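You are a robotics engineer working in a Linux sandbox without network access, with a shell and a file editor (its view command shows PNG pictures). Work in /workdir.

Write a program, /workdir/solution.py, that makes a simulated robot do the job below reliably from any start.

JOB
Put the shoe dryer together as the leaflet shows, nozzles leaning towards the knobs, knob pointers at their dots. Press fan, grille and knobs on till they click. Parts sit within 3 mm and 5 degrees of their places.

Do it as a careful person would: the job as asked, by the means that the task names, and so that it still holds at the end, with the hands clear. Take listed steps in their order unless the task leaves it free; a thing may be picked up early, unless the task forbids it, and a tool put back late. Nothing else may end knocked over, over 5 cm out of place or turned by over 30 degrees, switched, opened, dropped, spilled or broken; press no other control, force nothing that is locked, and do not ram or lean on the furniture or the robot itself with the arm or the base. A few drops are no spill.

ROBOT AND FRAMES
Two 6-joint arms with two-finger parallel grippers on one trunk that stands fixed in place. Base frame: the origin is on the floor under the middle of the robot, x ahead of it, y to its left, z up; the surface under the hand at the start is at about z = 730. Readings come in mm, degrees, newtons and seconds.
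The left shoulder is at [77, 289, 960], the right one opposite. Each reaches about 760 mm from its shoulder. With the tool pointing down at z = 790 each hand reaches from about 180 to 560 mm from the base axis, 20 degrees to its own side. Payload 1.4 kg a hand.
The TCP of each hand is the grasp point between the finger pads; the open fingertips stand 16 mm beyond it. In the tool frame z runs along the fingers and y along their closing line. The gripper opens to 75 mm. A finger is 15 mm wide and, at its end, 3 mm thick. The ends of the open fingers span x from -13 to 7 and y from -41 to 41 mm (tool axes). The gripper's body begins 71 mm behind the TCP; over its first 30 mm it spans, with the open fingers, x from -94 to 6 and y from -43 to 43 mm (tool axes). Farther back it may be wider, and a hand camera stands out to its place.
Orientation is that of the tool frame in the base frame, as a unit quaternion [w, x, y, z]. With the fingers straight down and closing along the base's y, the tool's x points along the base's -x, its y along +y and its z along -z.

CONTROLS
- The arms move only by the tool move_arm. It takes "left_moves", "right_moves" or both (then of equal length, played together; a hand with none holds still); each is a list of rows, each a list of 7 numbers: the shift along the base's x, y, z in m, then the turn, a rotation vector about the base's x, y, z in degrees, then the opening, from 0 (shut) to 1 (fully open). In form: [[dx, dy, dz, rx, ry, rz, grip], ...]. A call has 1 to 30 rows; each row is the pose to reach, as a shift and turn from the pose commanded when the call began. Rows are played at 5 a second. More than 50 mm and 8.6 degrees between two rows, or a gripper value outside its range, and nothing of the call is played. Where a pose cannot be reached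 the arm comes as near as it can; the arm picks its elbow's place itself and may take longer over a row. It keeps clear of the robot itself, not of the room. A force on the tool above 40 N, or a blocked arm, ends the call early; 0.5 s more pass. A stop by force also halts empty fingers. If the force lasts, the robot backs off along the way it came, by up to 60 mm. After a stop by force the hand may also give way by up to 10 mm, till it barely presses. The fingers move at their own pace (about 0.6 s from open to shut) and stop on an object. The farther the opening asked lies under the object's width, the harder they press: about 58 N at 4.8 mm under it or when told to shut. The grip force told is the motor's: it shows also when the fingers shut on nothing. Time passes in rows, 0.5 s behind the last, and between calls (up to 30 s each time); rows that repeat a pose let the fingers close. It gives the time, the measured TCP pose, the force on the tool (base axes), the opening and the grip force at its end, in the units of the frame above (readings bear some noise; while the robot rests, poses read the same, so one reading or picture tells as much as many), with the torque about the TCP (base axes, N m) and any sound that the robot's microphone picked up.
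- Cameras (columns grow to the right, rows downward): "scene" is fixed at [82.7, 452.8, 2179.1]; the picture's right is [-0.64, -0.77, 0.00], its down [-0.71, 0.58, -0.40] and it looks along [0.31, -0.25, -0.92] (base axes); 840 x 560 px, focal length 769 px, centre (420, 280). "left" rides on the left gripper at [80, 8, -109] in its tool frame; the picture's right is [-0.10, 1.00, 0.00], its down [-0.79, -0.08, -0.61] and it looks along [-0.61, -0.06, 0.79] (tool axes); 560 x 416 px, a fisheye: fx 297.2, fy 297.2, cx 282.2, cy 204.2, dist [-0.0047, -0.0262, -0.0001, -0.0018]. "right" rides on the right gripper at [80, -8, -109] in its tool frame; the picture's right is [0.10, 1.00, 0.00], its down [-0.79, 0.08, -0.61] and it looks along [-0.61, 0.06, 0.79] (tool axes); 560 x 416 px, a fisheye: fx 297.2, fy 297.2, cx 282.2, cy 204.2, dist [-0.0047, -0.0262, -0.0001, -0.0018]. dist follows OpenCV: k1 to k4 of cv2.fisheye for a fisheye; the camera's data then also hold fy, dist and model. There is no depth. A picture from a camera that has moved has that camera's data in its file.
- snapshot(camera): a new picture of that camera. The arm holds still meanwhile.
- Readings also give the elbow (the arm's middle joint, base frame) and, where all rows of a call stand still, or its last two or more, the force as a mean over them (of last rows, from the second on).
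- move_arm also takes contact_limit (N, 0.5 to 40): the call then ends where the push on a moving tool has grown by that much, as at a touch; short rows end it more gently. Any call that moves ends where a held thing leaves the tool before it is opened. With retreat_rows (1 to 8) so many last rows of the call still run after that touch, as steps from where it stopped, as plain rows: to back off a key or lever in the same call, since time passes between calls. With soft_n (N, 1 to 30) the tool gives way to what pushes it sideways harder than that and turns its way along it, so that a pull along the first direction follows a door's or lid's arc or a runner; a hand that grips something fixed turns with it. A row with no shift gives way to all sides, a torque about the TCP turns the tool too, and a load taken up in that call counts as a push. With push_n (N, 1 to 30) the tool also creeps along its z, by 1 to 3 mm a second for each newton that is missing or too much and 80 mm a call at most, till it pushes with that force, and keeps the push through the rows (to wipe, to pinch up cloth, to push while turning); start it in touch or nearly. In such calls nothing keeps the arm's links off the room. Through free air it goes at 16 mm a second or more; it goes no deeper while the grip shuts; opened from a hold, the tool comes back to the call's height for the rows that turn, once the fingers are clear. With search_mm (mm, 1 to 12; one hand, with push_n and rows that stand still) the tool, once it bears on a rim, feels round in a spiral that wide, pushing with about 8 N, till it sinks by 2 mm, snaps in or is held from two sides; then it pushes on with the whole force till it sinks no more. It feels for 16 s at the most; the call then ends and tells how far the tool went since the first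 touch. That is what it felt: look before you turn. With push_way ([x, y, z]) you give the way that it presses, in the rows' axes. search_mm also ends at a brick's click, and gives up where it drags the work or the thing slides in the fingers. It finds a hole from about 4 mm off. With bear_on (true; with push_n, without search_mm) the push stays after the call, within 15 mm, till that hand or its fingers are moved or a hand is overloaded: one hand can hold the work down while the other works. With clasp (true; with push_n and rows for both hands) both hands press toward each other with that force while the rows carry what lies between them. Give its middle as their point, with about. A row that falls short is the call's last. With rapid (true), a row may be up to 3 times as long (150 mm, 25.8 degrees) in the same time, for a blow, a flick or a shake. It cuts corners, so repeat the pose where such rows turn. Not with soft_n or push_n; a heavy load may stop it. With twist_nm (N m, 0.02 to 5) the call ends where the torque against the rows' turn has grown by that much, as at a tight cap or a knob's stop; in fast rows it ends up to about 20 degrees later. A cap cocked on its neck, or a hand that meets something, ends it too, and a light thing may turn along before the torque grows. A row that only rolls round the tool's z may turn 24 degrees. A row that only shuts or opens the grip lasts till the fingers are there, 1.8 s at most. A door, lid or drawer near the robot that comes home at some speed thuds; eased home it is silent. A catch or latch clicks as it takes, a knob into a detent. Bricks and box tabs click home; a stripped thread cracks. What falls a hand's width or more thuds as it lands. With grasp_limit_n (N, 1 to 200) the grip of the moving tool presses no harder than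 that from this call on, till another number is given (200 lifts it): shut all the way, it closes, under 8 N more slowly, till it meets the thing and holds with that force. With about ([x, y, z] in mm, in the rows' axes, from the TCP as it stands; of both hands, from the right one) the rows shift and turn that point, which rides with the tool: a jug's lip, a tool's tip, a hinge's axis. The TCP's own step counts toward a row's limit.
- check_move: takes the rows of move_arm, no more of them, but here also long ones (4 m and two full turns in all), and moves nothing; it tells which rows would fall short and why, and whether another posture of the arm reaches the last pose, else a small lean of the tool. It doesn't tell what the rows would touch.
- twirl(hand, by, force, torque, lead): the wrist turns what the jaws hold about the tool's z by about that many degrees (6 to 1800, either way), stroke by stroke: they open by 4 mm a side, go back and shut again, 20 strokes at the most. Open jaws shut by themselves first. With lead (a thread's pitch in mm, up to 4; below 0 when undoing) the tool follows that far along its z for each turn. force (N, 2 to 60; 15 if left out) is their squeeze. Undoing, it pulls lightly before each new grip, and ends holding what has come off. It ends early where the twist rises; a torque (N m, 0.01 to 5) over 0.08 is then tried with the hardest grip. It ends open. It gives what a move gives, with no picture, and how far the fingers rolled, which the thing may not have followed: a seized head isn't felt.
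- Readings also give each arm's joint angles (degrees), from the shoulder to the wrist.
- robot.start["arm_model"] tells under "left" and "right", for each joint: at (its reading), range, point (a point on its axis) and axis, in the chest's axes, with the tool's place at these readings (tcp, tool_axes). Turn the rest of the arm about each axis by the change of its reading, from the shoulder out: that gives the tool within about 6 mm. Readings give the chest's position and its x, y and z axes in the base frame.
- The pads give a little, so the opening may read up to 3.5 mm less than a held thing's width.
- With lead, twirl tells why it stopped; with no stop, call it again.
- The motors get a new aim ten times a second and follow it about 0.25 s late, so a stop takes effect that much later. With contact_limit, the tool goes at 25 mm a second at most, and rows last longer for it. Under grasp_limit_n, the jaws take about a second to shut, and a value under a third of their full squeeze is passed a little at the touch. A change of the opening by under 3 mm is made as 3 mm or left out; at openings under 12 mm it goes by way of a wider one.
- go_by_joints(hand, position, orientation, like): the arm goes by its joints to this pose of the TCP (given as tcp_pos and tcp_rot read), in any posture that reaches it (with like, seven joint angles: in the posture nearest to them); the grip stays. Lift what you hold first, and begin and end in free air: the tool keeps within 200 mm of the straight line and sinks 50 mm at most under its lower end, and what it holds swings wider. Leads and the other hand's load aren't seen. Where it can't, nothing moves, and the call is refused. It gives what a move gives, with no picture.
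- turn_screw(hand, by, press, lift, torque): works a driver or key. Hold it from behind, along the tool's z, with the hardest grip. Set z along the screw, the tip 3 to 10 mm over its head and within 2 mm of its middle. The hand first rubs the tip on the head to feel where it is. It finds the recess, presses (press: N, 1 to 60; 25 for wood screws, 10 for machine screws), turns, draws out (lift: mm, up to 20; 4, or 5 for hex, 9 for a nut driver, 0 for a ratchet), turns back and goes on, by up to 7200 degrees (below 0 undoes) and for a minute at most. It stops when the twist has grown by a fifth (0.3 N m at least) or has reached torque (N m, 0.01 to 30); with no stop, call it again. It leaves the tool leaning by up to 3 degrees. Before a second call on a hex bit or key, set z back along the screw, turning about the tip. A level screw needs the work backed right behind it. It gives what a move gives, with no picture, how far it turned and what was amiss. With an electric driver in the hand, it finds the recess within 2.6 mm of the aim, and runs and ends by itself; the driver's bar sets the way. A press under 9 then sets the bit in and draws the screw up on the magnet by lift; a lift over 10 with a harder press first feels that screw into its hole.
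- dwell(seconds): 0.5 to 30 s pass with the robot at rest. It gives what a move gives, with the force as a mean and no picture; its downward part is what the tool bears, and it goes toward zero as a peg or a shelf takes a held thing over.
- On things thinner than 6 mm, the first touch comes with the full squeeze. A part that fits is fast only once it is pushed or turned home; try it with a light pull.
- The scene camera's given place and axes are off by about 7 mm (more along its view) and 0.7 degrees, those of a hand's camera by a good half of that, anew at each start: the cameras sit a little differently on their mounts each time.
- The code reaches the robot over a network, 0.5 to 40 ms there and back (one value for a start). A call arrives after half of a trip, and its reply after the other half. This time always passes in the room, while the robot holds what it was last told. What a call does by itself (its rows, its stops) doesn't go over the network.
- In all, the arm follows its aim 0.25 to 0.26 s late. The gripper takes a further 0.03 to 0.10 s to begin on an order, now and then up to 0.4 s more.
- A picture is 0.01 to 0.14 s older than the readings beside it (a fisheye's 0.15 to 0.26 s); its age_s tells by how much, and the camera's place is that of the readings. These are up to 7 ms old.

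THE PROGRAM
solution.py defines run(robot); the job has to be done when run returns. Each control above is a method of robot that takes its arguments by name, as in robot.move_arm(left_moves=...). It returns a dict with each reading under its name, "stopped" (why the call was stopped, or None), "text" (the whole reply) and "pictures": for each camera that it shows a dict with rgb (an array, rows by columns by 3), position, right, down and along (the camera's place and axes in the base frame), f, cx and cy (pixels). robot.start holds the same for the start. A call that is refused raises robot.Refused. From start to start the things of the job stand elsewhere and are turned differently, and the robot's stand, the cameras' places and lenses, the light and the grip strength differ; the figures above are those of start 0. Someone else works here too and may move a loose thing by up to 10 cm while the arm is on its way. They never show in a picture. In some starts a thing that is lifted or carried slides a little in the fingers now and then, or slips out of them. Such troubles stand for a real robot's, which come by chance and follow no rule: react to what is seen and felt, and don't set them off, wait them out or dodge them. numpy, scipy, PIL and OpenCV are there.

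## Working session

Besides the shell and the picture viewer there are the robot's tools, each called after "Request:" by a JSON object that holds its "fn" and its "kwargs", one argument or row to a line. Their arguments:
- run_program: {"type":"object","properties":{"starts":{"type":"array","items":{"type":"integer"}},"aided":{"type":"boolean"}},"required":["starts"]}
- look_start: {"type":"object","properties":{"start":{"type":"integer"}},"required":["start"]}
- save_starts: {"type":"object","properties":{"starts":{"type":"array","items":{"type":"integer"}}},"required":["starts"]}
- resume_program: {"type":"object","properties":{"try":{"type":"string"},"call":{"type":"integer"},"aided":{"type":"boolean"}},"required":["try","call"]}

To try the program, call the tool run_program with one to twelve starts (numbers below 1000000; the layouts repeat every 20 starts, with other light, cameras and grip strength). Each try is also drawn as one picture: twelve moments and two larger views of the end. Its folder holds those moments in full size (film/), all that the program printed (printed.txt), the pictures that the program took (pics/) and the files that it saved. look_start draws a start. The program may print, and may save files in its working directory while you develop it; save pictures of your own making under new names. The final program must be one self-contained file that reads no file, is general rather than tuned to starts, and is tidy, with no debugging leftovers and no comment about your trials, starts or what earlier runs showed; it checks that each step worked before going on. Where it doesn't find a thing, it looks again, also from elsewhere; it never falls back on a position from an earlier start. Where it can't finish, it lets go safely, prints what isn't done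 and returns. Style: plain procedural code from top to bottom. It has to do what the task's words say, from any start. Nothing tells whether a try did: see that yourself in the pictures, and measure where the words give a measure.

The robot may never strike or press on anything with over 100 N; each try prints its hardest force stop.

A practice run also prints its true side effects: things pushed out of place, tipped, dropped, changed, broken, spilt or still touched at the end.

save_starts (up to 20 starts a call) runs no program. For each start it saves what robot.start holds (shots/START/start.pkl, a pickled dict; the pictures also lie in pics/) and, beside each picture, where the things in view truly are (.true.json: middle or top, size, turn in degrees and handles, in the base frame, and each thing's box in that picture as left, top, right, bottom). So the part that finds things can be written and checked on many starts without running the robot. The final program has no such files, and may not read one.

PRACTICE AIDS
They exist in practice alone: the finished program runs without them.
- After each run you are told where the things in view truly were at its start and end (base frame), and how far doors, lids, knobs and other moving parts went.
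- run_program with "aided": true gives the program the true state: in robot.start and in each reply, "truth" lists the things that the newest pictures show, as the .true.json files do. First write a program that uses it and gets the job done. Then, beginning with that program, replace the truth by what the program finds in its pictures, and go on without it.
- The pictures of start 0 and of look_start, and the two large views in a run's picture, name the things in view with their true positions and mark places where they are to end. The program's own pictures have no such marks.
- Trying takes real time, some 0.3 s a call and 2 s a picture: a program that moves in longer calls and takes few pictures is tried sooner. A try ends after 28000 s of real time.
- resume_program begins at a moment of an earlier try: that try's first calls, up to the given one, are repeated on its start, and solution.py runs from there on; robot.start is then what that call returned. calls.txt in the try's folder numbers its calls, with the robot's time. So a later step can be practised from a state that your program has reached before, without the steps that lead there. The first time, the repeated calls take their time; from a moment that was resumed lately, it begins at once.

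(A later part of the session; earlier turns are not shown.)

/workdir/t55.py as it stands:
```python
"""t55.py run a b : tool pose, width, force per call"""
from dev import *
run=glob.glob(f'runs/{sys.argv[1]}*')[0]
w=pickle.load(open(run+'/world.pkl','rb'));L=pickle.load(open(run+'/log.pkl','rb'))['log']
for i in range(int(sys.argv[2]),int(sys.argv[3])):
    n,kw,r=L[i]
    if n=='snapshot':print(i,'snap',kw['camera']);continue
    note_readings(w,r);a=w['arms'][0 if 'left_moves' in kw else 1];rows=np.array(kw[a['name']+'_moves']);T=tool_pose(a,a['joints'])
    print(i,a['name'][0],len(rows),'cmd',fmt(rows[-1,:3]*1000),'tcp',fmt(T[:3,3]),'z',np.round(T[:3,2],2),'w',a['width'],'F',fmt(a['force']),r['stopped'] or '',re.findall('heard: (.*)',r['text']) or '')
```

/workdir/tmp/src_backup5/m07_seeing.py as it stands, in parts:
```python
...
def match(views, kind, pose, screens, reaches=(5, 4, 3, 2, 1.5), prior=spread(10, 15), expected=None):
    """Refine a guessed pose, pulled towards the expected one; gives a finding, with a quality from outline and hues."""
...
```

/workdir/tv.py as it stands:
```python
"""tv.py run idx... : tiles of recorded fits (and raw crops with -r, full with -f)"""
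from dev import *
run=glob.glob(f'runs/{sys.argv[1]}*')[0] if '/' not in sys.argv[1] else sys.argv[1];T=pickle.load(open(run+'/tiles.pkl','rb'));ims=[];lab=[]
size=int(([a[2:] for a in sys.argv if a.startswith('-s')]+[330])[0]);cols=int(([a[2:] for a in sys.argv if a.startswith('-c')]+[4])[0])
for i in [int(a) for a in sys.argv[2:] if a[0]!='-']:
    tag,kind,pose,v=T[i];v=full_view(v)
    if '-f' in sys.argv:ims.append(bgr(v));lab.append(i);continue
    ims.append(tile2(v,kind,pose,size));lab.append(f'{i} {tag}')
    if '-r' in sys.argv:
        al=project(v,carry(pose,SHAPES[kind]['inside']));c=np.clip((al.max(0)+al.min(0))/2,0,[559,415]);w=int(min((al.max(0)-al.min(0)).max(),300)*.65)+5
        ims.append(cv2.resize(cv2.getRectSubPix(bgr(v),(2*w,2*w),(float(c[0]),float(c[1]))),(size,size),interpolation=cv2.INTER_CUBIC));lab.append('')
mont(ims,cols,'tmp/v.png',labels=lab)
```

```bash
cd /workdir; ls -la runs/027_start47/ | head -12; du -sh runs; df -h . | tail -1; grep -A14 "MOVE long duct right \[-166" runs/027_start43/notes.txt | cut -c1-220; python3 t55.py 027_start43 583 600
```

```text
total 1393320
drwxr-xr-x  4 agent agent       4096 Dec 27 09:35 .
drwxr-xr-x 55 agent agent       4096 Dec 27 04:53 ..
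-rw-r--r--  1 agent agent     328131 Jan  1  1970 calls.txt
drwxr-xr-x  2 agent agent       4096 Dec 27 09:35 film
-rw-r--r--  1 agent agent    1525497 Jan  1  1970 film.png
-rw-r--r--  1 agent agent   62114614 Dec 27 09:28 log.pkl
-rw-r--r--  1 agent agent     592852 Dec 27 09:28 notes.txt
drwxr-xr-x  2 agent agent     135168 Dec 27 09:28 pics
-rw-r--r--  1 agent agent         62 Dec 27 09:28 printed.txt
-rw-r--r--  1 agent agent         66 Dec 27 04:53 solution.py
-rw-r--r--  1 agent agent 1361413893 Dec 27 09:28 tiles.pkl
6.2G	runs
/dev/vda        252G  8.1G   74G  10% /
583 l 24 cmd [-297.5 347.5 70.9] tcp [-339.1 484.4 182.2] z [ 0.12  0.21 -0.97] w 42.3 F [0.6 0.5 0.6]  
584 r 2 cmd [0.0 0.0 0.0] tcp [-342.1 -469.9 179.7] z [ 0.16 -0.21 -0.96] w 48.3 F [0.5 -0.1 0.2]  
585 r 20 cmd [136.4 491.4 -175.5] tcp [-207.0 16.7 5.8] z [ 0.24  0.54 -0.81] w 48.3 F [-0.2 0.5 0.8]  
586 snap right
587 r 5 cmd [6.4 13.6 -25.1] tcp [-201.6 29.0 -20.8] z [ 0.2   0.56 -0.8 ] w 48.3 F [-1.2 -0.8 0.5]  
588 r 5 cmd [2.9 6.0 -5.5] tcp [-199.0 34.5 -26.6] z [ 0.2   0.56 -0.8 ] w 48.3 F [-1.6 -1.3 2.0]  
589 r 2 cmd [0.0 0.0 0.0] tcp [-198.6 34.7 -25.5] z [ 0.2   0.56 -0.8 ] w 27.6 F [-0.2 -1.1 0.9]  
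590 r 7 cmd [0.3 -0.3 31.4] tcp [-199.9 33.3 0.3] z [ 0.2   0.55 -0.81] w 27.6 F [0.4 1.3 -0.9]  
591 snap right
592 r 30 cmd [125.9 -112.7 123.1] tcp [-180.3 52.7 218.4] z [ 0.41  0.81 -0.43] w 0.0 F [-2.4 -1.5 -1.6] stopped in row 9 (right hand): the held thing left the tool; the commanded pose is now the measured one ['thud']
593 r 5 cmd [0.2 -0.5 30.0] tcp [-179.9 53.6 244.2] z [ 0.41  0.8  -0.43] w 0.0 F [-1.1 0.8 -1.1]  ['thud']
594 r 21 cmd [-164.5 -523.9 -68.9] tcp [-340.3 -469.4 182.3] z [ 0.16 -0.21 -0.96] w 0.0 F [-0.0 -0.1 -0.2]  
595 l 20 cmd [190.3 -213.0 -64.8] tcp [-152.5 276.6 119.9] z [ 0.2  -0.29 -0.93] w 42.3 F [-0.2 0.3 0.5]  
596 snap left
597 l 10 cmd [97.6 -101.0 -15.3] tcp [-52.7 174.5 104.8] z [-0.15 -0.17 -0.97] w 42.3 F [-3.0 1.2 -0.7]  
598 snap left
599 l 16 cmd [-182.5 -9.8 -8.4] tcp [-235.0 165.9 91.9] z [ 0.29 -0.54 -0.79] w 42.3 F [1.3 -0.2 0.6]  
```

```bash
cd /workdir; grep -A40 "SLIDE long duct left \[137" runs/027_start42/notes.txt | cut -c1-200; python3 t55.py 027_start42 749 780
```

```text
SLIDE long duct left [137.5 492.7 -55.9] [-53.6 -45.0 0.0] [-0.0 0.0 -1.0] 736
check long duct [1.0 1.4 -0.2 -0.8 0.7 0.1] 0.48 0.63 ERR[1.8 1.3 -0.5] tilt 90/90 #89
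slid long duct [-2.7 -0.8 -2.4 -0.7 0.8 0.0] [3.4 2.5 5.4]
closer long duct [-3.7 1.8 1.7 -2.5 2.9 2.1] 0.92 3 ERR[0.9 1.0 0.9] tilt 90/90 #90
plan long duct 3.04 [3.0]
MOVE long duct left [79.6 449.8 -54.8] -0.01 to [-49.0 -98.0 -18.0] 1.00 skew 0.00 slant 50.00 1 749 1191.62
check long duct [0.1 -0.2 -0.5 0.3 -0.3 0.2] 0.51 0.64 ERR[0.9 0.7 0.5] tilt 90/90 #91
shut long duct 35.30 35.60 [0.8 -0.5 0.0] [0.1 0.4 0.8]
load long duct [-0.4 0.8 -0.2 0.0 0.2 -0.1] 0.39 0.45  True ERR[0.4 2.8 1.2] tilt 90/90 #92
load long duct [-0.9 -1.1 -0.6 0.0 0.2 -0.0] 0.08 0.11  True ERR[-26.8 -0.6 -8.7] tilt 0/47 #93
load long duct [-0.8 -1.1 -0.5 0.0 0.2 -0.0] 0.09 0.14  True ERR[-26.3 -0.7 -8.1] tilt 1/48 #94
landed long duct [-6.3 5.7 -15.6 1.6 2.3 -0.1] [0.3 0.0 2.3]
seat long duct [-0.2 -0.0 1.1 0.1 0.5 -0.1] 0.08 -0.02 rivals [0.2 0.3 0.3 0.3 0.5 0.1] ERR[-4.7 -7.2 20.6] tilt 1/90 #95
seat long duct [1.2 2.0 2.7 1.4 -0.9 -0.2] 0.05 -0.16 rivals [-1.3 -1.2 -1.1 -1.5 -1.6 -1.5] ERR[-4.6 -6.2 22.2] tilt 2/90 #96
seat long duct [0.3 4.1 -0.1 2.4 -1.1 -0.1] 0.08 -0.12 rivals [-1.2 -1.9 -1.8 -1.5 -2.0 -2.2] ERR[-5.7 -5.0 19.3] tilt 3/90 #97
closer long duct [-0.6 -2.1 102.0 127.2 -120.5 -5.4] -0.01 7 ERR[-8.5 -4.7 18.5] tilt 177/90 #98
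closer long duct [-1.3 -2.0 101.8 128.4 -122.3 -2.1] -0.10 9 ERR[-6.5 -4.7 18.1] tilt 179/90 #99
found long duct [300.1 108.0 -25.7] -0.26 0.47
closer long duct [1.5 0.5 0.3 88.0 -50.1 -23.0] 0.42 6 ERR[253.7 7.1 -52.5] tilt 98/0 #100
closer long duct [2.0 0.6 0.4 89.3 -50.6 -18.1] 0.33 8 ERR[255.7 9.3 -49.4] tilt 94/0 #101
749 l 2 cmd [0.0 0.0 0.0] tcp [49.4 447.3 17.1] z [ 0.09 -0.17 -0.98] w 50.8 F [0.7 0.1 -0.1]  
750 l 11 cmd [2.2 38.9 -29.6] tcp [52.2 487.8 -12.0] z [ 0.38 -0.52 -0.76] w 50.8 F [0.3 0.1 0.1]  
751 snap left
752 l 4 cmd [9.1 -14.0 -20.9] tcp [61.6 475.4 -30.3] z [ 0.4  -0.52 -0.76] w 50.8 F [-0.4 1.1 0.5]  
753 l 5 cmd [3.3 -6.3 -9.3] tcp [65.6 468.3 -39.4] z [ 0.39 -0.52 -0.76] w 50.8 F [-0.5 0.4 1.3]  
754 l 2 cmd [0.0 0.0 0.0] tcp [65.6 468.4 -39.3] z [ 0.39 -0.52 -0.76] w 35.3 F [0.1 0.4 0.8]  
755 l 7 cmd [-0.5 0.6 31.8] tcp [61.0 467.2 -15.5] z [ 0.38 -0.52 -0.76] w 35.3 F [-0.7 -0.2 -0.6]  
756 snap left
757 l 30 cmd [-118.6 -561.8 152.3] tcp [-59.3 -99.8 136.1] z [ 0.77 -0.06 -0.63] w 35.3 F [0.3 -3.4 0.7]  
758 l 4 cmd [-1.0 3.5 -39.4] tcp [-61.2 -95.8 96.6] z [ 0.76 -0.01 -0.65] w 35.3 F [-0.2 0.1 0.6]  
759 snap left
760 l 4 cmd [-1.4 -1.3 -12.5] tcp [-61.4 -97.0 83.4] z [ 0.76  0.01 -0.65] w 35.3 F [-1.6 1.2 -0.3]  
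761 l 5 cmd [-1.0 0.0 -5.4] tcp [-62.1 -97.3 79.1] z [ 0.77  0.   -0.64] w 35.3 F [0.2 2.1 -1.0]  
762 l 5 cmd [-0.3 0.3 -1.1] tcp [-62.4 -97.0 78.7] z [ 0.77  0.   -0.64] w 35.3 F [0.5 0.8 -0.3]  
763 snap left
764 l 5 cmd [-1.9 -0.5 -1.2] tcp [-64.1 -97.5 77.3] z [ 0.77 -0.   -0.64] w 35.3 F [0.1 -0.2 -0.6]  
765 l 3 cmd [1.2 -0.2 -4.5] tcp [-64.2 -96.5 72.3] z [ 0.76  0.01 -0.65] w 35.3 F [-0.1 1.5 -0.2]  
766 l 3 cmd [-7.7 6.5 -26.7] tcp [-67.6 -93.9 57.3] z [ 0.74  0.02 -0.67] w 35.3 F [0.3 0.0 2.3]  
767 l 4 cmd [4.6 -4.1 16.8] tcp [-67.5 -94.3 60.7] z [ 0.74  0.02 -0.67] w 35.3 F [0.5 -3.5 -0.9]  
768 l 2 cmd [0.0 0.0 0.0] tcp [-67.3 -93.9 60.2] z [ 0.74  0.02 -0.67] w 41.0 F [-0.2 1.7 -0.3]  
769 l 2 cmd [0.0 0.0 0.0] tcp [-66.8 -94.4 60.8] z [ 0.74  0.02 -0.67] w 51.1 F [-0.3 1.3 0.2]  
770 l 6 cmd [-26.1 -0.5 24.8] tcp [-92.6 -95.3 79.4] z [ 0.74  0.03 -0.68] w 51.1 F [0.6 -1.1 -1.6]  
771 snap left
772 l 30 cmd [-112.3 635.9 98.9] tcp [-202.9 548.7 190.1] z [ 0.13  0.27 -0.95] w 51.1 F [0.8 0.4 1.7]  
773 l 6 cmd [-43.4 -7.9 -1.8] tcp [-248.6 541.9 187.6] z [ 0.14  0.25 -0.96] w 51.1 F [0.8 0.7 0.7]  
774 r 14 cmd [225.2 250.8 -132.8] tcp [-13.7 -169.8 60.0] z [-0.3   0.64 -0.71] w 51.1 F [-1.6 0.4 -0.1]  
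775 snap right
776 r 14 cmd [-224.6 -250.1 127.9] tcp [-233.9 -404.5 175.0] z [ 0.12 -0.15 -0.98] w 51.1 F [1.0 -1.2 0.8]  
777 l 30 cmd [199.4 -543.3 -52.5] tcp [-50.0 -10.2 136.2] z [ 0.09 -0.55 -0.83] w 51.1 F [-0.8 1.8 0.5]  
778 l 4 cmd [-26.8 -32.4 -2.4] tcp [-76.8 -42.9 132.8] z [ 0.04 -0.57 -0.82] w 51.1 F [-0.9 1.9 -0.4]  
779 snap left
```

```bash
cd /workdir; rm runs/027_start47/tiles.pkl; ls runs | tail -22 | tr '\n' ' '; echo; head -5 runs/026_start35/calls.txt; grep -c "" runs/02[1-7]*/calls.txt | tr '\n' ' '; echo; grep -n "LOST\|left the tool" runs/02[1-7]*/notes.txt | cut -c1-190 | head -40; python3 sm.py 027_start41 027_start48 027_start49 | cut -c1-330
```

```text
016_start5 017_start5 018_start5 019_start5 020_start5 021_start25 021_start26 022_start5 023_start5 024_start12 025_start0 025_start10 025_start12 025_start4 026_start26 026_start35 027_start41 027_start42 027_start43 027_start47 027_start48 027_start49 
1 3.6 s move_arm
2 6.5 s move_arm
3 10.8 s move_arm
4 10.8 s snapshot
5 13.6 s move_arm
runs/021_start25/calls.txt:2302 runs/021_start26/calls.txt:829 runs/022_start5/calls.txt:86 runs/023_start5/calls.txt:95 runs/025_start0/calls.txt:471 runs/025_start10/calls.txt:1327 runs/025_start12/calls.txt:1833 runs/025_start4/calls.txt:796 runs/026_start26/calls.txt:875 runs/026_start35/calls.txt:1289 runs/027_start41/calls.txt:1231 runs/027_start42/calls.txt:941 runs/027_start43/calls.txt:730 runs/027_start47/calls.txt:13851 runs/027_start48/calls.txt:860 runs/027_start49/calls.txt:965 
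runs/021_start25/notes.txt:225:STOP right stopped in row 13 (right hand): the held thing left the tool; the commanded pose is now the measured one [-144.8 -135.2 -1.6] [-1.5 -1.3 0.2] []
runs/021_start25/notes.txt:227:LOST timer knob [-144.7 -154.9 -12.7]
runs/025_start12/notes.txt:534:STOP right stopped in row 4 (right hand): the held thing left the tool; the commanded pose is now the measured one [-159.0 -19.9 28.8] [1.4 0.6 0.2] []
runs/025_start12/notes.txt:536:LOST nozzle [-164.3 -13.4 -28.9]
runs/025_start4/notes.txt:101:STOP left stopped in row 29 (left hand): the held thing left the tool; the commanded pose is now the measured one [-160.7 171.5 3.2] [1.2 1.6 -1.2] []
runs/025_start4/notes.txt:103:LOST heat knob [-161.9 167.4 -14.5]
runs/027_start43/notes.txt:216:STOP right stopped in row 9 (right hand): the held thing left the tool; the commanded pose is now the measured one [-180.5 52.2 218.6] [-2.4 -1.5 -1.6] []
runs/027_start43/notes.txt:218:LOST long duct [-122.1 131.4 255.9]
== runs/027_start41
ca l @183 [32,275,-37] z1.0 sk0 sl5: s12
lo> l @338 [95,467,-56] z-0.0 sk0 sl110: load#40(q0.67,e3)
sh l @541 [144,106,-29] z1.0 sk0 sl30: load#71(q0.67,e3) s1
no> r @602 [176,-282,-22] z1.0 sk21 sl0: load#81(q0.33,e4) load#83(q0.33,t0/4) s2
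no> r @635 [44,-369,-11] z1.0 sk0 sl65: shut23/20,1N load#87(q0.18) load#88(q0.14)
no l @666 [-96,-303,-39] z0.1 sk0 sl61: shut23/20,3N load#91(q0.16) s1
no r @728 [142,-211,-22] z1.0 sk0 sl65: shut23/20,1N
no> r @758 [-54,-213,-40] z0.3 sk15 sl35: closer#110(q-0.33,e37,t99/70) closer#111(q-0.32,e39,t87/70) found
no r @840 [-120,-301,-38] z0.1 sk0 sl65: load#119(q0.35,e3) load#120(q0.45,e3) load#121(q0.27,e4) s11 load#122(q0.46,e3) load#123(q0.35,e4) s17 load#124(q0.48,e3) load#125(q0.36,e4) s18 load#126(q0.45,e4) load#127(q0.33,e4) s19 load#128(q0.43,e4,t0/4) load#129(q0.33,e4,t0/4) s20 NOTPUT load#130(q0.47,e4) load#131(q0.47,e5,t0/5) 
no r @1197 [-66,-356,-38] z0.0 sk0 sl61: shut22/20,1N s1
plain: fa du gr ca he ti lo> lo lo lo lo sh no no>
== runs/027_start48
du r @142 [-144,-378,-54] z1.0 sk0 sl5: s11 s7
he r @303 [-114,42,-50] z1.0 sk0 sl0: check#33(q-0.09,e81) closer#34(q-0.28,e80,t87/0) closer#35(q-0.37,e80,t87/0) found
lo l @412 [153,162,-18] z1.0 sk0 sl20: load#52(q0.54,e3) s2
lo r @476 [-134,-225,-41] z0.0 sk0 sl55: s14
no l @707 [-14,-215,-9] z1.0 sk0 sl41: s1 seat#101(q0.37)
plain: sh> fa gr ca ca he ti lo> lo lo> lo sh sh no> no no no
== runs/027_start49
sh> l @79 [120,86,-17] z1.0 sk0 sl40: load#1(q0.57,e3) s2
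lo> l @505 [196,418,-52] z-0.0 sk21 sl130: load#68(q0.74,e7,t104/92) slip#68 load#69(q0.74,e9,t90/76) load#70(q0.76,e9,t91/77)
sh l @571 [-5,194,-16] z1.0 sk0 sl30: load#78(q0.57,e3) s1
no> r @629 [193,-224,-51] z0.3 sk21 sl105: load#88(q0.24,e6) load#89(q0.44,e5) load#90(q0.41,e5)
no> l @658 [-164,-208,-40] z0.4 sk0 sl20: closer#96(q-0.24,e28,t88/70) closer#97(q-0.19,e27,t88/70) found
SLIDE nozzle right [-105.0 -85.0 -39.8] [-39.4 6.9 0.0] [-0.0 0.0 -1.0] 714
no> l @727 [-150,-83,-40] z0.4 sk0 sl25: closer#104(q-0.11,e19,t89/70) closer#105(q-0.10,e19,t93/70) found
no r @899 [78,-373,-9] z1.0 sk0 sl50: shut22/20,3N s1
plain: fa du gr ca ca he ti lo lo> lo lo lo sh no> no> no no no
```

```bash
cd /workdir; grep -A24 -m1 "MOVE fan" runs/027_start43/notes.txt | cut -c1-200; python3 t55.py 027_start43 108 124;  grep -A34 -m1 "MOVE nozzle right \[-120" runs/027_start41/notes.txt | cut -c1-170
```

```text
MOVE fan wheel right [170.4 -196.0 -59.5] 1.00 to [21.0 0.0 -38.5] 1.00 skew 0.00 slant 40.00 1 88 210.94
check fan wheel [0.1 0.6 1.0 0.2 0.6 0.1] 0.52 0.55 ERR[0.3 0.5 2.0] tilt 0/0 #1
shut fan wheel 14.50 15.30 [0.5 0.3 0.1] [-2.3 -0.3 0.3]
load fan wheel [0.3 0.7 0.1 -0.0 0.5 0.0] 0.56 0.64  True ERR[-0.3 -1.6 0.9] tilt 1/1 #2
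load fan wheel [0.2 -0.1 0.0 0.0 -0.0 -0.0] 0.57 0.69  True ERR[-0.6 -0.9 0.4] tilt 1/1 #3
load fan wheel [0.0 -0.1 -0.2 -0.0 0.5 0.0] 0.53 0.65  True ERR[-0.3 -0.7 1.2] tilt 0/1 #4
landed fan wheel [-2.6 -0.6 -1.9 -0.2 0.7 0.4] [-0.8 0.3 6.4]
loaded fan wheel [-2.8 0.0 -1.7 -0.3 0.7 0.3]
  stroke 2 2.90 [-1.2 -0.7 -0.1 0.5 0.1] [0.7 0.4 7.2] 1.20 [0.0 0.0]
  stroke 3 2.58 [-4.0 2.9 -0.2 0.7 0.4] [-0.7 -1.4 2.4] 1.21 [0.6 -0.4]
  stroke 4 8.10 [0.9 -3.4 -0.3 1.2 0.2] [3.0 4.3 -0.8] 1.10 [1.1 -0.3]
  stroke 5 13.98 [-0.2 0.3 -0.1 0.8 0.5] [-2.4 -1.5 8.2] 1.10 [1.1 -0.3]
  press 8 [-0.1 -1.2 -1.1 -0.3 0.5 0.3] [1.2 2.2 10.1] []
  press 11 [-2.9 -0.1 -2.7 -0.4 0.9 0.4] [-0.4 -0.8 11.0] []
  press 14 [-3.6 -1.0 -3.9 -0.3 1.0 0.4] [0.4 0.2 15.1] []
STOP right stopped in row 3 (right hand): the arm was blocked; the commanded pose is now the measured one [14.8 -2.1 -5.7] [-3.2 -1.5 2.5] []
  press 17 [0.9 0.4 1.1 0.0 0.1 0.2] [-3.2 -1.5 2.5] []
  press 8 [-2.9 -0.9 -3.3 -0.6 0.6 0.2] [-1.4 -2.2 6.1] []
  press 11 [-3.7 -0.9 -3.7 -0.7 0.9 0.2] [0.0 0.5 10.0] []
  press 14 [-4.7 -3.1 -5.8 -0.9 1.2 0.1] [-1.7 -0.4 14.2] []
STOP right stopped in row 3 (right hand): the arm was blocked; the commanded pose is now the measured one [13.5 -2.5 -7.2] [-0.8 -0.5 0.4] []
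  press 17 [-0.3 -0.3 -0.4 -0.4 -0.1 -0.3] [-0.8 -0.5 0.4] []
  press 8 [-1.2 -1.3 -1.0 -0.4 0.5 0.0] [2.2 1.2 8.3] []
  press 11 [-2.1 -1.8 -2.4 -0.4 0.8 0.0] [-0.3 0.4 12.8] []
  press 14 [-3.4 -3.1 -4.0 -0.7 1.0 0.0] [-1.9 -1.8 14.8] []
108 r 3 cmd [-18.1 -11.1 -24.3] tcp [12.4 -1.8 2.7] z [ 0.63  0.17 -0.76] w 14.5 F [-0.8 0.3 6.4]  
109 snap right
110 r 3 cmd [0.2 -0.5 -7.6] tcp [13.9 -2.5 2.6] z [ 0.63  0.17 -0.76] w 14.5 F [0.7 0.4 7.2]  
111 r 5 cmd [-3.0 12.6 10.3] tcp [11.2 1.0 2.9] z [ 0.63  0.17 -0.76] w 14.5 F [-0.7 -1.4 2.4]  
112 r 5 cmd [15.3 -19.1 0.9] tcp [16.4 -5.2 -2.5] z [ 0.62  0.17 -0.77] w 14.5 F [3.0 4.3 -0.8]  
113 r 3 cmd [-11.2 6.3 -16.5] tcp [15.1 -1.6 -8.5] z [ 0.62  0.17 -0.76] w 14.5 F [-2.4 -1.5 8.2]  
114 r 3 cmd [-20.5 -11.9 -21.4] tcp [15.1 -2.9 -9.1] z [ 0.63  0.17 -0.76] w 14.5 F [1.2 2.2 10.1]  
115 r 3 cmd [-15.3 -9.6 -15.1] tcp [12.5 -1.8 -10.7] z [ 0.62  0.17 -0.76] w 14.5 F [-0.4 -0.8 11.0]  
116 r 3 cmd [-15.8 -10.0 -13.9] tcp [11.9 -2.8 -11.9] z [ 0.62  0.17 -0.76] w 14.5 F [0.4 0.2 15.1]  
117 r 3 cmd [-16.2 -10.3 -12.6] tcp [15.8 -1.5 -7.0] z [ 0.64  0.17 -0.75] w 14.5 F [-3.2 -1.5 2.5] stopped in row 3 (right hand): the arm was blocked; the commanded pose is now the measured one 
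118 r 8 cmd [-0.9 -0.4 -1.1] tcp [15.4 -1.4 -7.2] z [ 0.63  0.17 -0.75] w 14.5 F [0.2 -0.6 2.9]  
119 r 4 cmd [0.5 0.5 0.9] tcp [15.5 -1.5 -7.1] z [ 0.63  0.17 -0.75] w 14.5 F [0.3 -0.6 1.8]  
120 r 2 cmd [0.0 0.0 0.0] tcp [15.4 -1.3 -7.3] z [ 0.63  0.17 -0.75] w 23.7 F [-0.4 -0.0 0.5]  
121 r 5 cmd [-0.5 -0.6 0.2] tcp [11.6 -2.4 -8.7] z [ 0.63  0.17 -0.76] w 23.7 F [-0.4 -1.4 0.4]  
122 r 5 cmd [3.3 0.5 1.6] tcp [13.8 -2.3 -7.7] z [ 0.63  0.17 -0.76] w 23.7 F [1.8 0.6 -0.9]  
123 r 5 cmd [1.1 0.4 0.6] tcp [16.9 -1.6 -6.0] z [ 0.64  0.17 -0.75] w 23.7 F [-0.3 -0.7 2.6]  
```

```bash
cd /workdir; python3 tv.py runs/027_start41 118 119 120 121 123 129 -s300 -c6; cp tmp/v.png tmp/v1.png; python3 tv.py runs/027_start49 67 68 69 -r -s300 -c6; cp tmp/v.png tmp/v2.png; python3 tv.py runs/027_start42 92 93 95 96 98 99 -s300 -c6; python3 -c "
import cv2,numpy as np
cv2.imwrite('tmp/v.png',np.vstack([cv2.imread(f'tmp/{n}.png') for n in ('v1','v2','v')]))"
```

```text
(no output)
```

View /workdir/tmp/v.png

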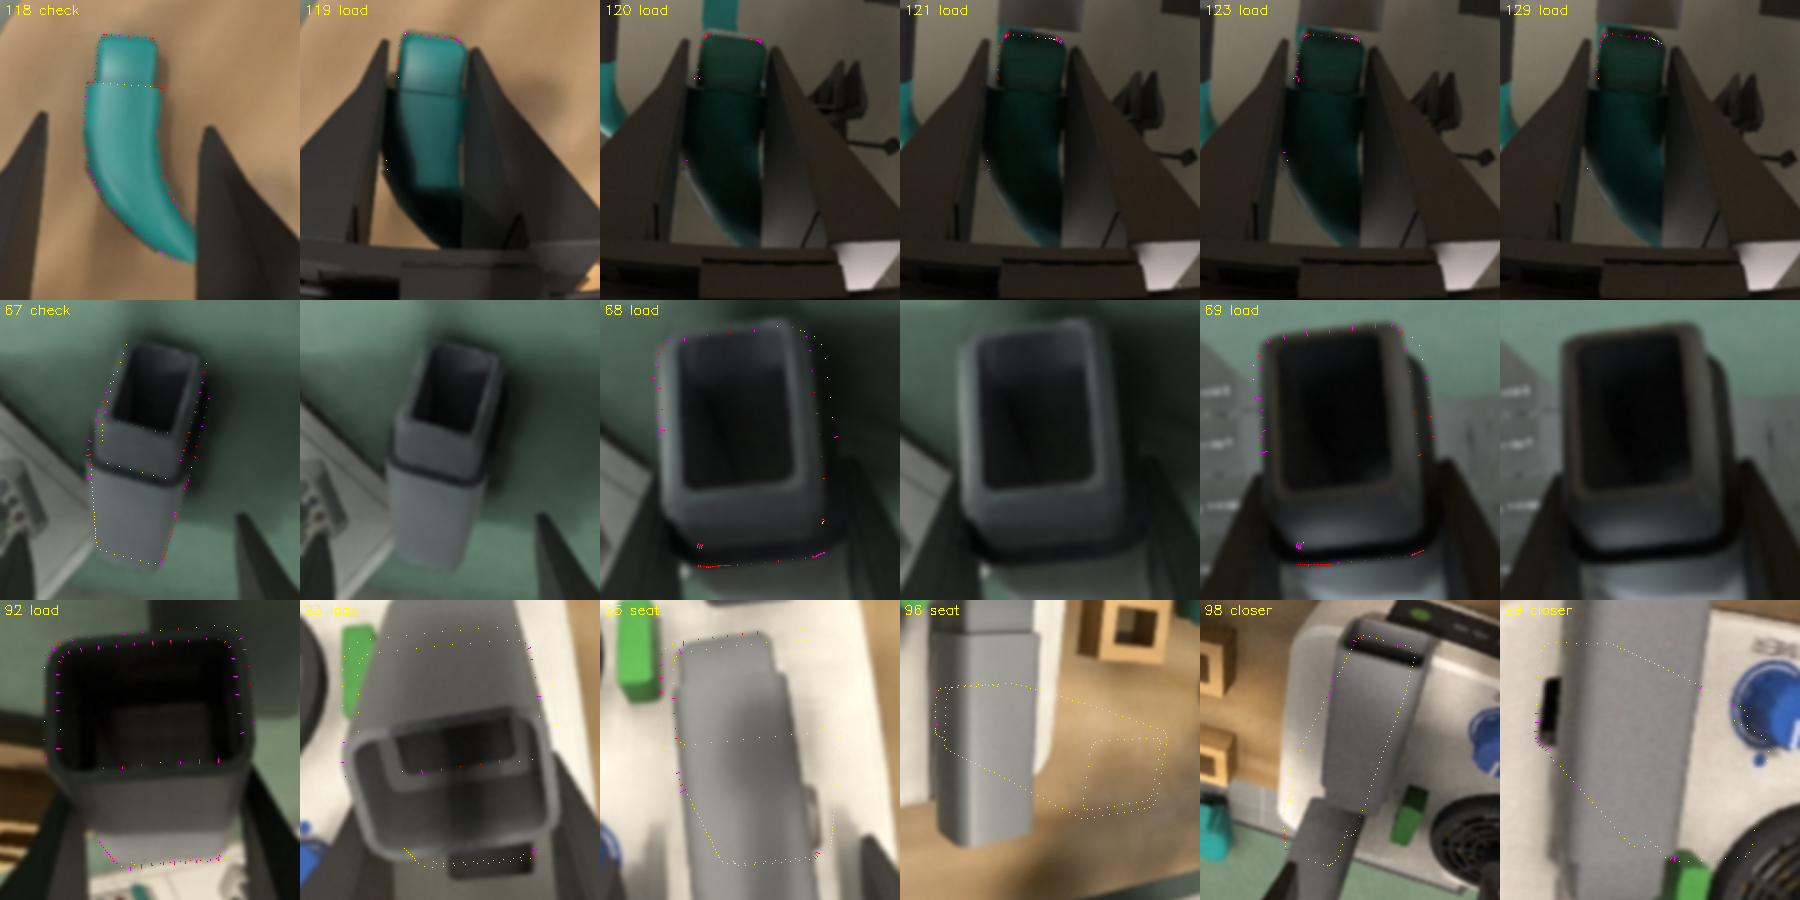

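```bash
cd /workdir; python3 - <<'EOF'
import glob,re,pickle
import numpy as np
for run in sorted(glob.glob('runs/025_*')+glob.glob('runs/027_*')):
    out=[];cur=None
    for l in open(run+'/notes.txt'):
        if l.startswith('MOVE'):
            m=re.match(r'MOVE (.*?) (left|right).*slant (\S+)',l);cur=f"{m[1][:2]}/{float(m[3]):.0f}:";first=True
            if m[1].startswith('long'):break
        if l.startswith('STOP') and 'blocked' in l:out.append(('' if not first else cur)+'B');first=False;blk=True
        if l.startswith('  press'):
            w=l.split();f=float(re.findall(r'\[(.*?)\]',l)[1].split()[2])
            if 'snap' in l:out.append(('' if not first else cur)+f"{w[1]}({pf:.0f}>{f:.0f})");first=False
            elif out and out[-1].endswith('B'):out[-1]+=f"{w[1]}({pf:.0f})"
            pf=f
    print(run[5:],' '.join(out))
EOF
grep -A22 -m1 "MOVE nozzle right \[-1[12]" runs/027_start41/notes.txt | cut -c1-170;  python3 t55.py 027_start47 166 169; grep -m1 -B1 -A1 "MOVE dust" runs/027_start47/notes.txt | cut -c1-150; python3 tv.py runs/027_start43 6 >/dev/null; ls runs/027_start47/pics | head -3
```

```text
025_start0 
025_start10 fa/45:17(16>18) gr/20:20(18>21) he/10:14(14>17) ti/10:14(12>16)
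025_start12 
025_start4 fa/15:20(17>20) gr/5:23(20>21) he/50:17(14>17) ti/10:14(13>16)
027_start41 fa/25:17(16>18) gr/5:23(17>21) he/0:8(21>9) ti/10:17(14>16)
027_start42 fa/5:17(15>16) gr/10:23(20>21) he/10:8(21>8) ti/10:17(15>18)
027_start43 fa/40:B17(15) B17(14) B 20(19>3) gr/30:23(18>20) he/10:17(14>16) ti/10:14(12>13)
027_start47 fa/40:B20(15) B 20(18>2) gr/5:23(18>21) he/0:11(8>11) ti/0:17(15>16)
027_start48 fa/15:20(18>19) gr/15:23(20>21) he/10:14(10>13) ti/10:17(14>16)
027_start49 fa/15:20(18>18) gr/20:20(18>21) he/10:17(15>17) ti/10:17(13>15)
MOVE nozzle right [-119.8 -301.3 -38.0] 0.05 to [-49.0 -98.0 67.0] 1.00 skew 0.00 slant 65.00 1 840 1130.88
check nozzle [-0.0 -0.3 0.2 0.1 -0.3 0.7] 0.62 0.78 ERR[1.3 -0.4 0.7] tilt 87/87 #118
shut nozzle 27.50 27.73 [-0.9 0.4 -0.2] [0.3 -0.2 0.9]
load nozzle [-2.5 0.8 -2.3 -0.0 -0.3 0.0] 0.32 0.35  True ERR[2.6 0.5 2.1] tilt 87/87 #119
load nozzle [-0.4 0.2 -0.4 -0.0 -0.2 0.1] 0.37 0.45  True ERR[-1.9 -1.8 1.7] tilt 0/3 #120
load nozzle [0.0 -0.2 0.0 0.0 -0.1 -0.0] 0.19 0.27  False ERR[-2.7 -2.6 0.6] tilt 0/3 #121
landed nozzle [1.3 -2.2 -0.6 -0.0 -0.1 -0.2] [0.3 -0.7 3.9]
loaded nozzle [1.3 -2.2 -0.6 -0.0 -0.1 -0.2]
  stroke 2 1.47 [1.7 -3.9 -0.3 0.0 -0.3] [-0.2 2.1 2.9] 1.20 [0.0 0.0]
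  stroke 3 0.55 [-2.0 2.6 0.0 0.1 -0.3] [-0.7 -0.5 4.9] 1.09 [0.1 0.2]
  stroke 4 1.98 [2.4 -3.3 -0.3 0.5 -0.4] [-1.3 -0.7 3.1] 1.00 [-0.0 0.3]
  stroke 5 0.93 [-3.1 0.6 0.1 0.0 -0.0] [2.3 -1.7 3.8] 0.96 [0.1 0.7]
  stroke 6 1.19 [1.5 -0.3 -0.4 0.6 -1.1] [-2.3 -1.2 3.2] 1.01 [0.3 0.7]
  stroke 7 1.51 [-3.4 -3.8 -0.4 0.2 0.8] [1.9 0.6 3.9] 1.01 [0.6 1.3]
  stroke 8 0.30 [0.8 4.3 0.4 1.3 -1.8] [-0.9 -2.1 4.0] 0.89 [1.0 1.2]
  stroke 9 1.38 [0.5 -4.4 -0.7 -0.1 1.9] [-2.2 1.5 2.9] 0.80 [0.8 1.2]
  stroke 10 0.83 [-0.9 2.5 0.3 0.3 -3.2] [1.7 -2.3 4.4] 0.80 [0.9 1.5]
  stroke 11 1.04 [3.4 -3.5 -0.1 0.6 2.9] [-2.4 0.5 3.8] 0.79 [0.5 1.7]
  stroke 12 0.58 [-4.0 1.9 0.1 0.5 -4.1] [2.0 -1.2 2.9] 0.72 [0.6 1.9]
load nozzle [-0.1 -0.0 -0.1 -0.0 -0.0 0.0] 0.38 0.46  True ERR[-2.4 -2.0 1.2] tilt 0/3 #122
load nozzle [0.2 0.4 0.1 0.1 -0.1 -0.0] 0.27 0.35  False ERR[-3.2 -2.3 0.7] tilt 0/3 #123
landed nozzle [-0.4 -0.3 -0.5 -0.0 0.2 0.0] [0.1 -0.5 4.1]
loaded nozzle [-0.4 -0.3 -0.5 -0.0 0.2 0.0]
166 snap right
167 r 4 cmd [10.2 -9.8 -21.0] tcp [-110.3 -370.1 -30.2] z [ 0.34 -0.39 -0.86] w 29.5 F [-0.9 0.6 0.2]  
168 r 5 cmd [5.7 -5.4 -7.0] tcp [-94.2 -374.3 -28.8] z [ 0.37 -0.39 -0.84] w 29.5 F [-0.7 0.4 6.9]  
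plan dust filter 2.20 [2.2]
MOVE dust filter right [-99.1 -379.0 -53.8] 1.00 to [21.0 -0.0 -10.0] 1.00 skew 0.00 slant 30.00 1 164 269.68
check dust filter [-1.5 -1.8 -1.1 -0.5 -0.1 0.2] 0.61 0.71 ERR[-1.6 -1.7 -0.6] tilt 1/0 #11
000_left.json
000_left.png
000_right.json
```

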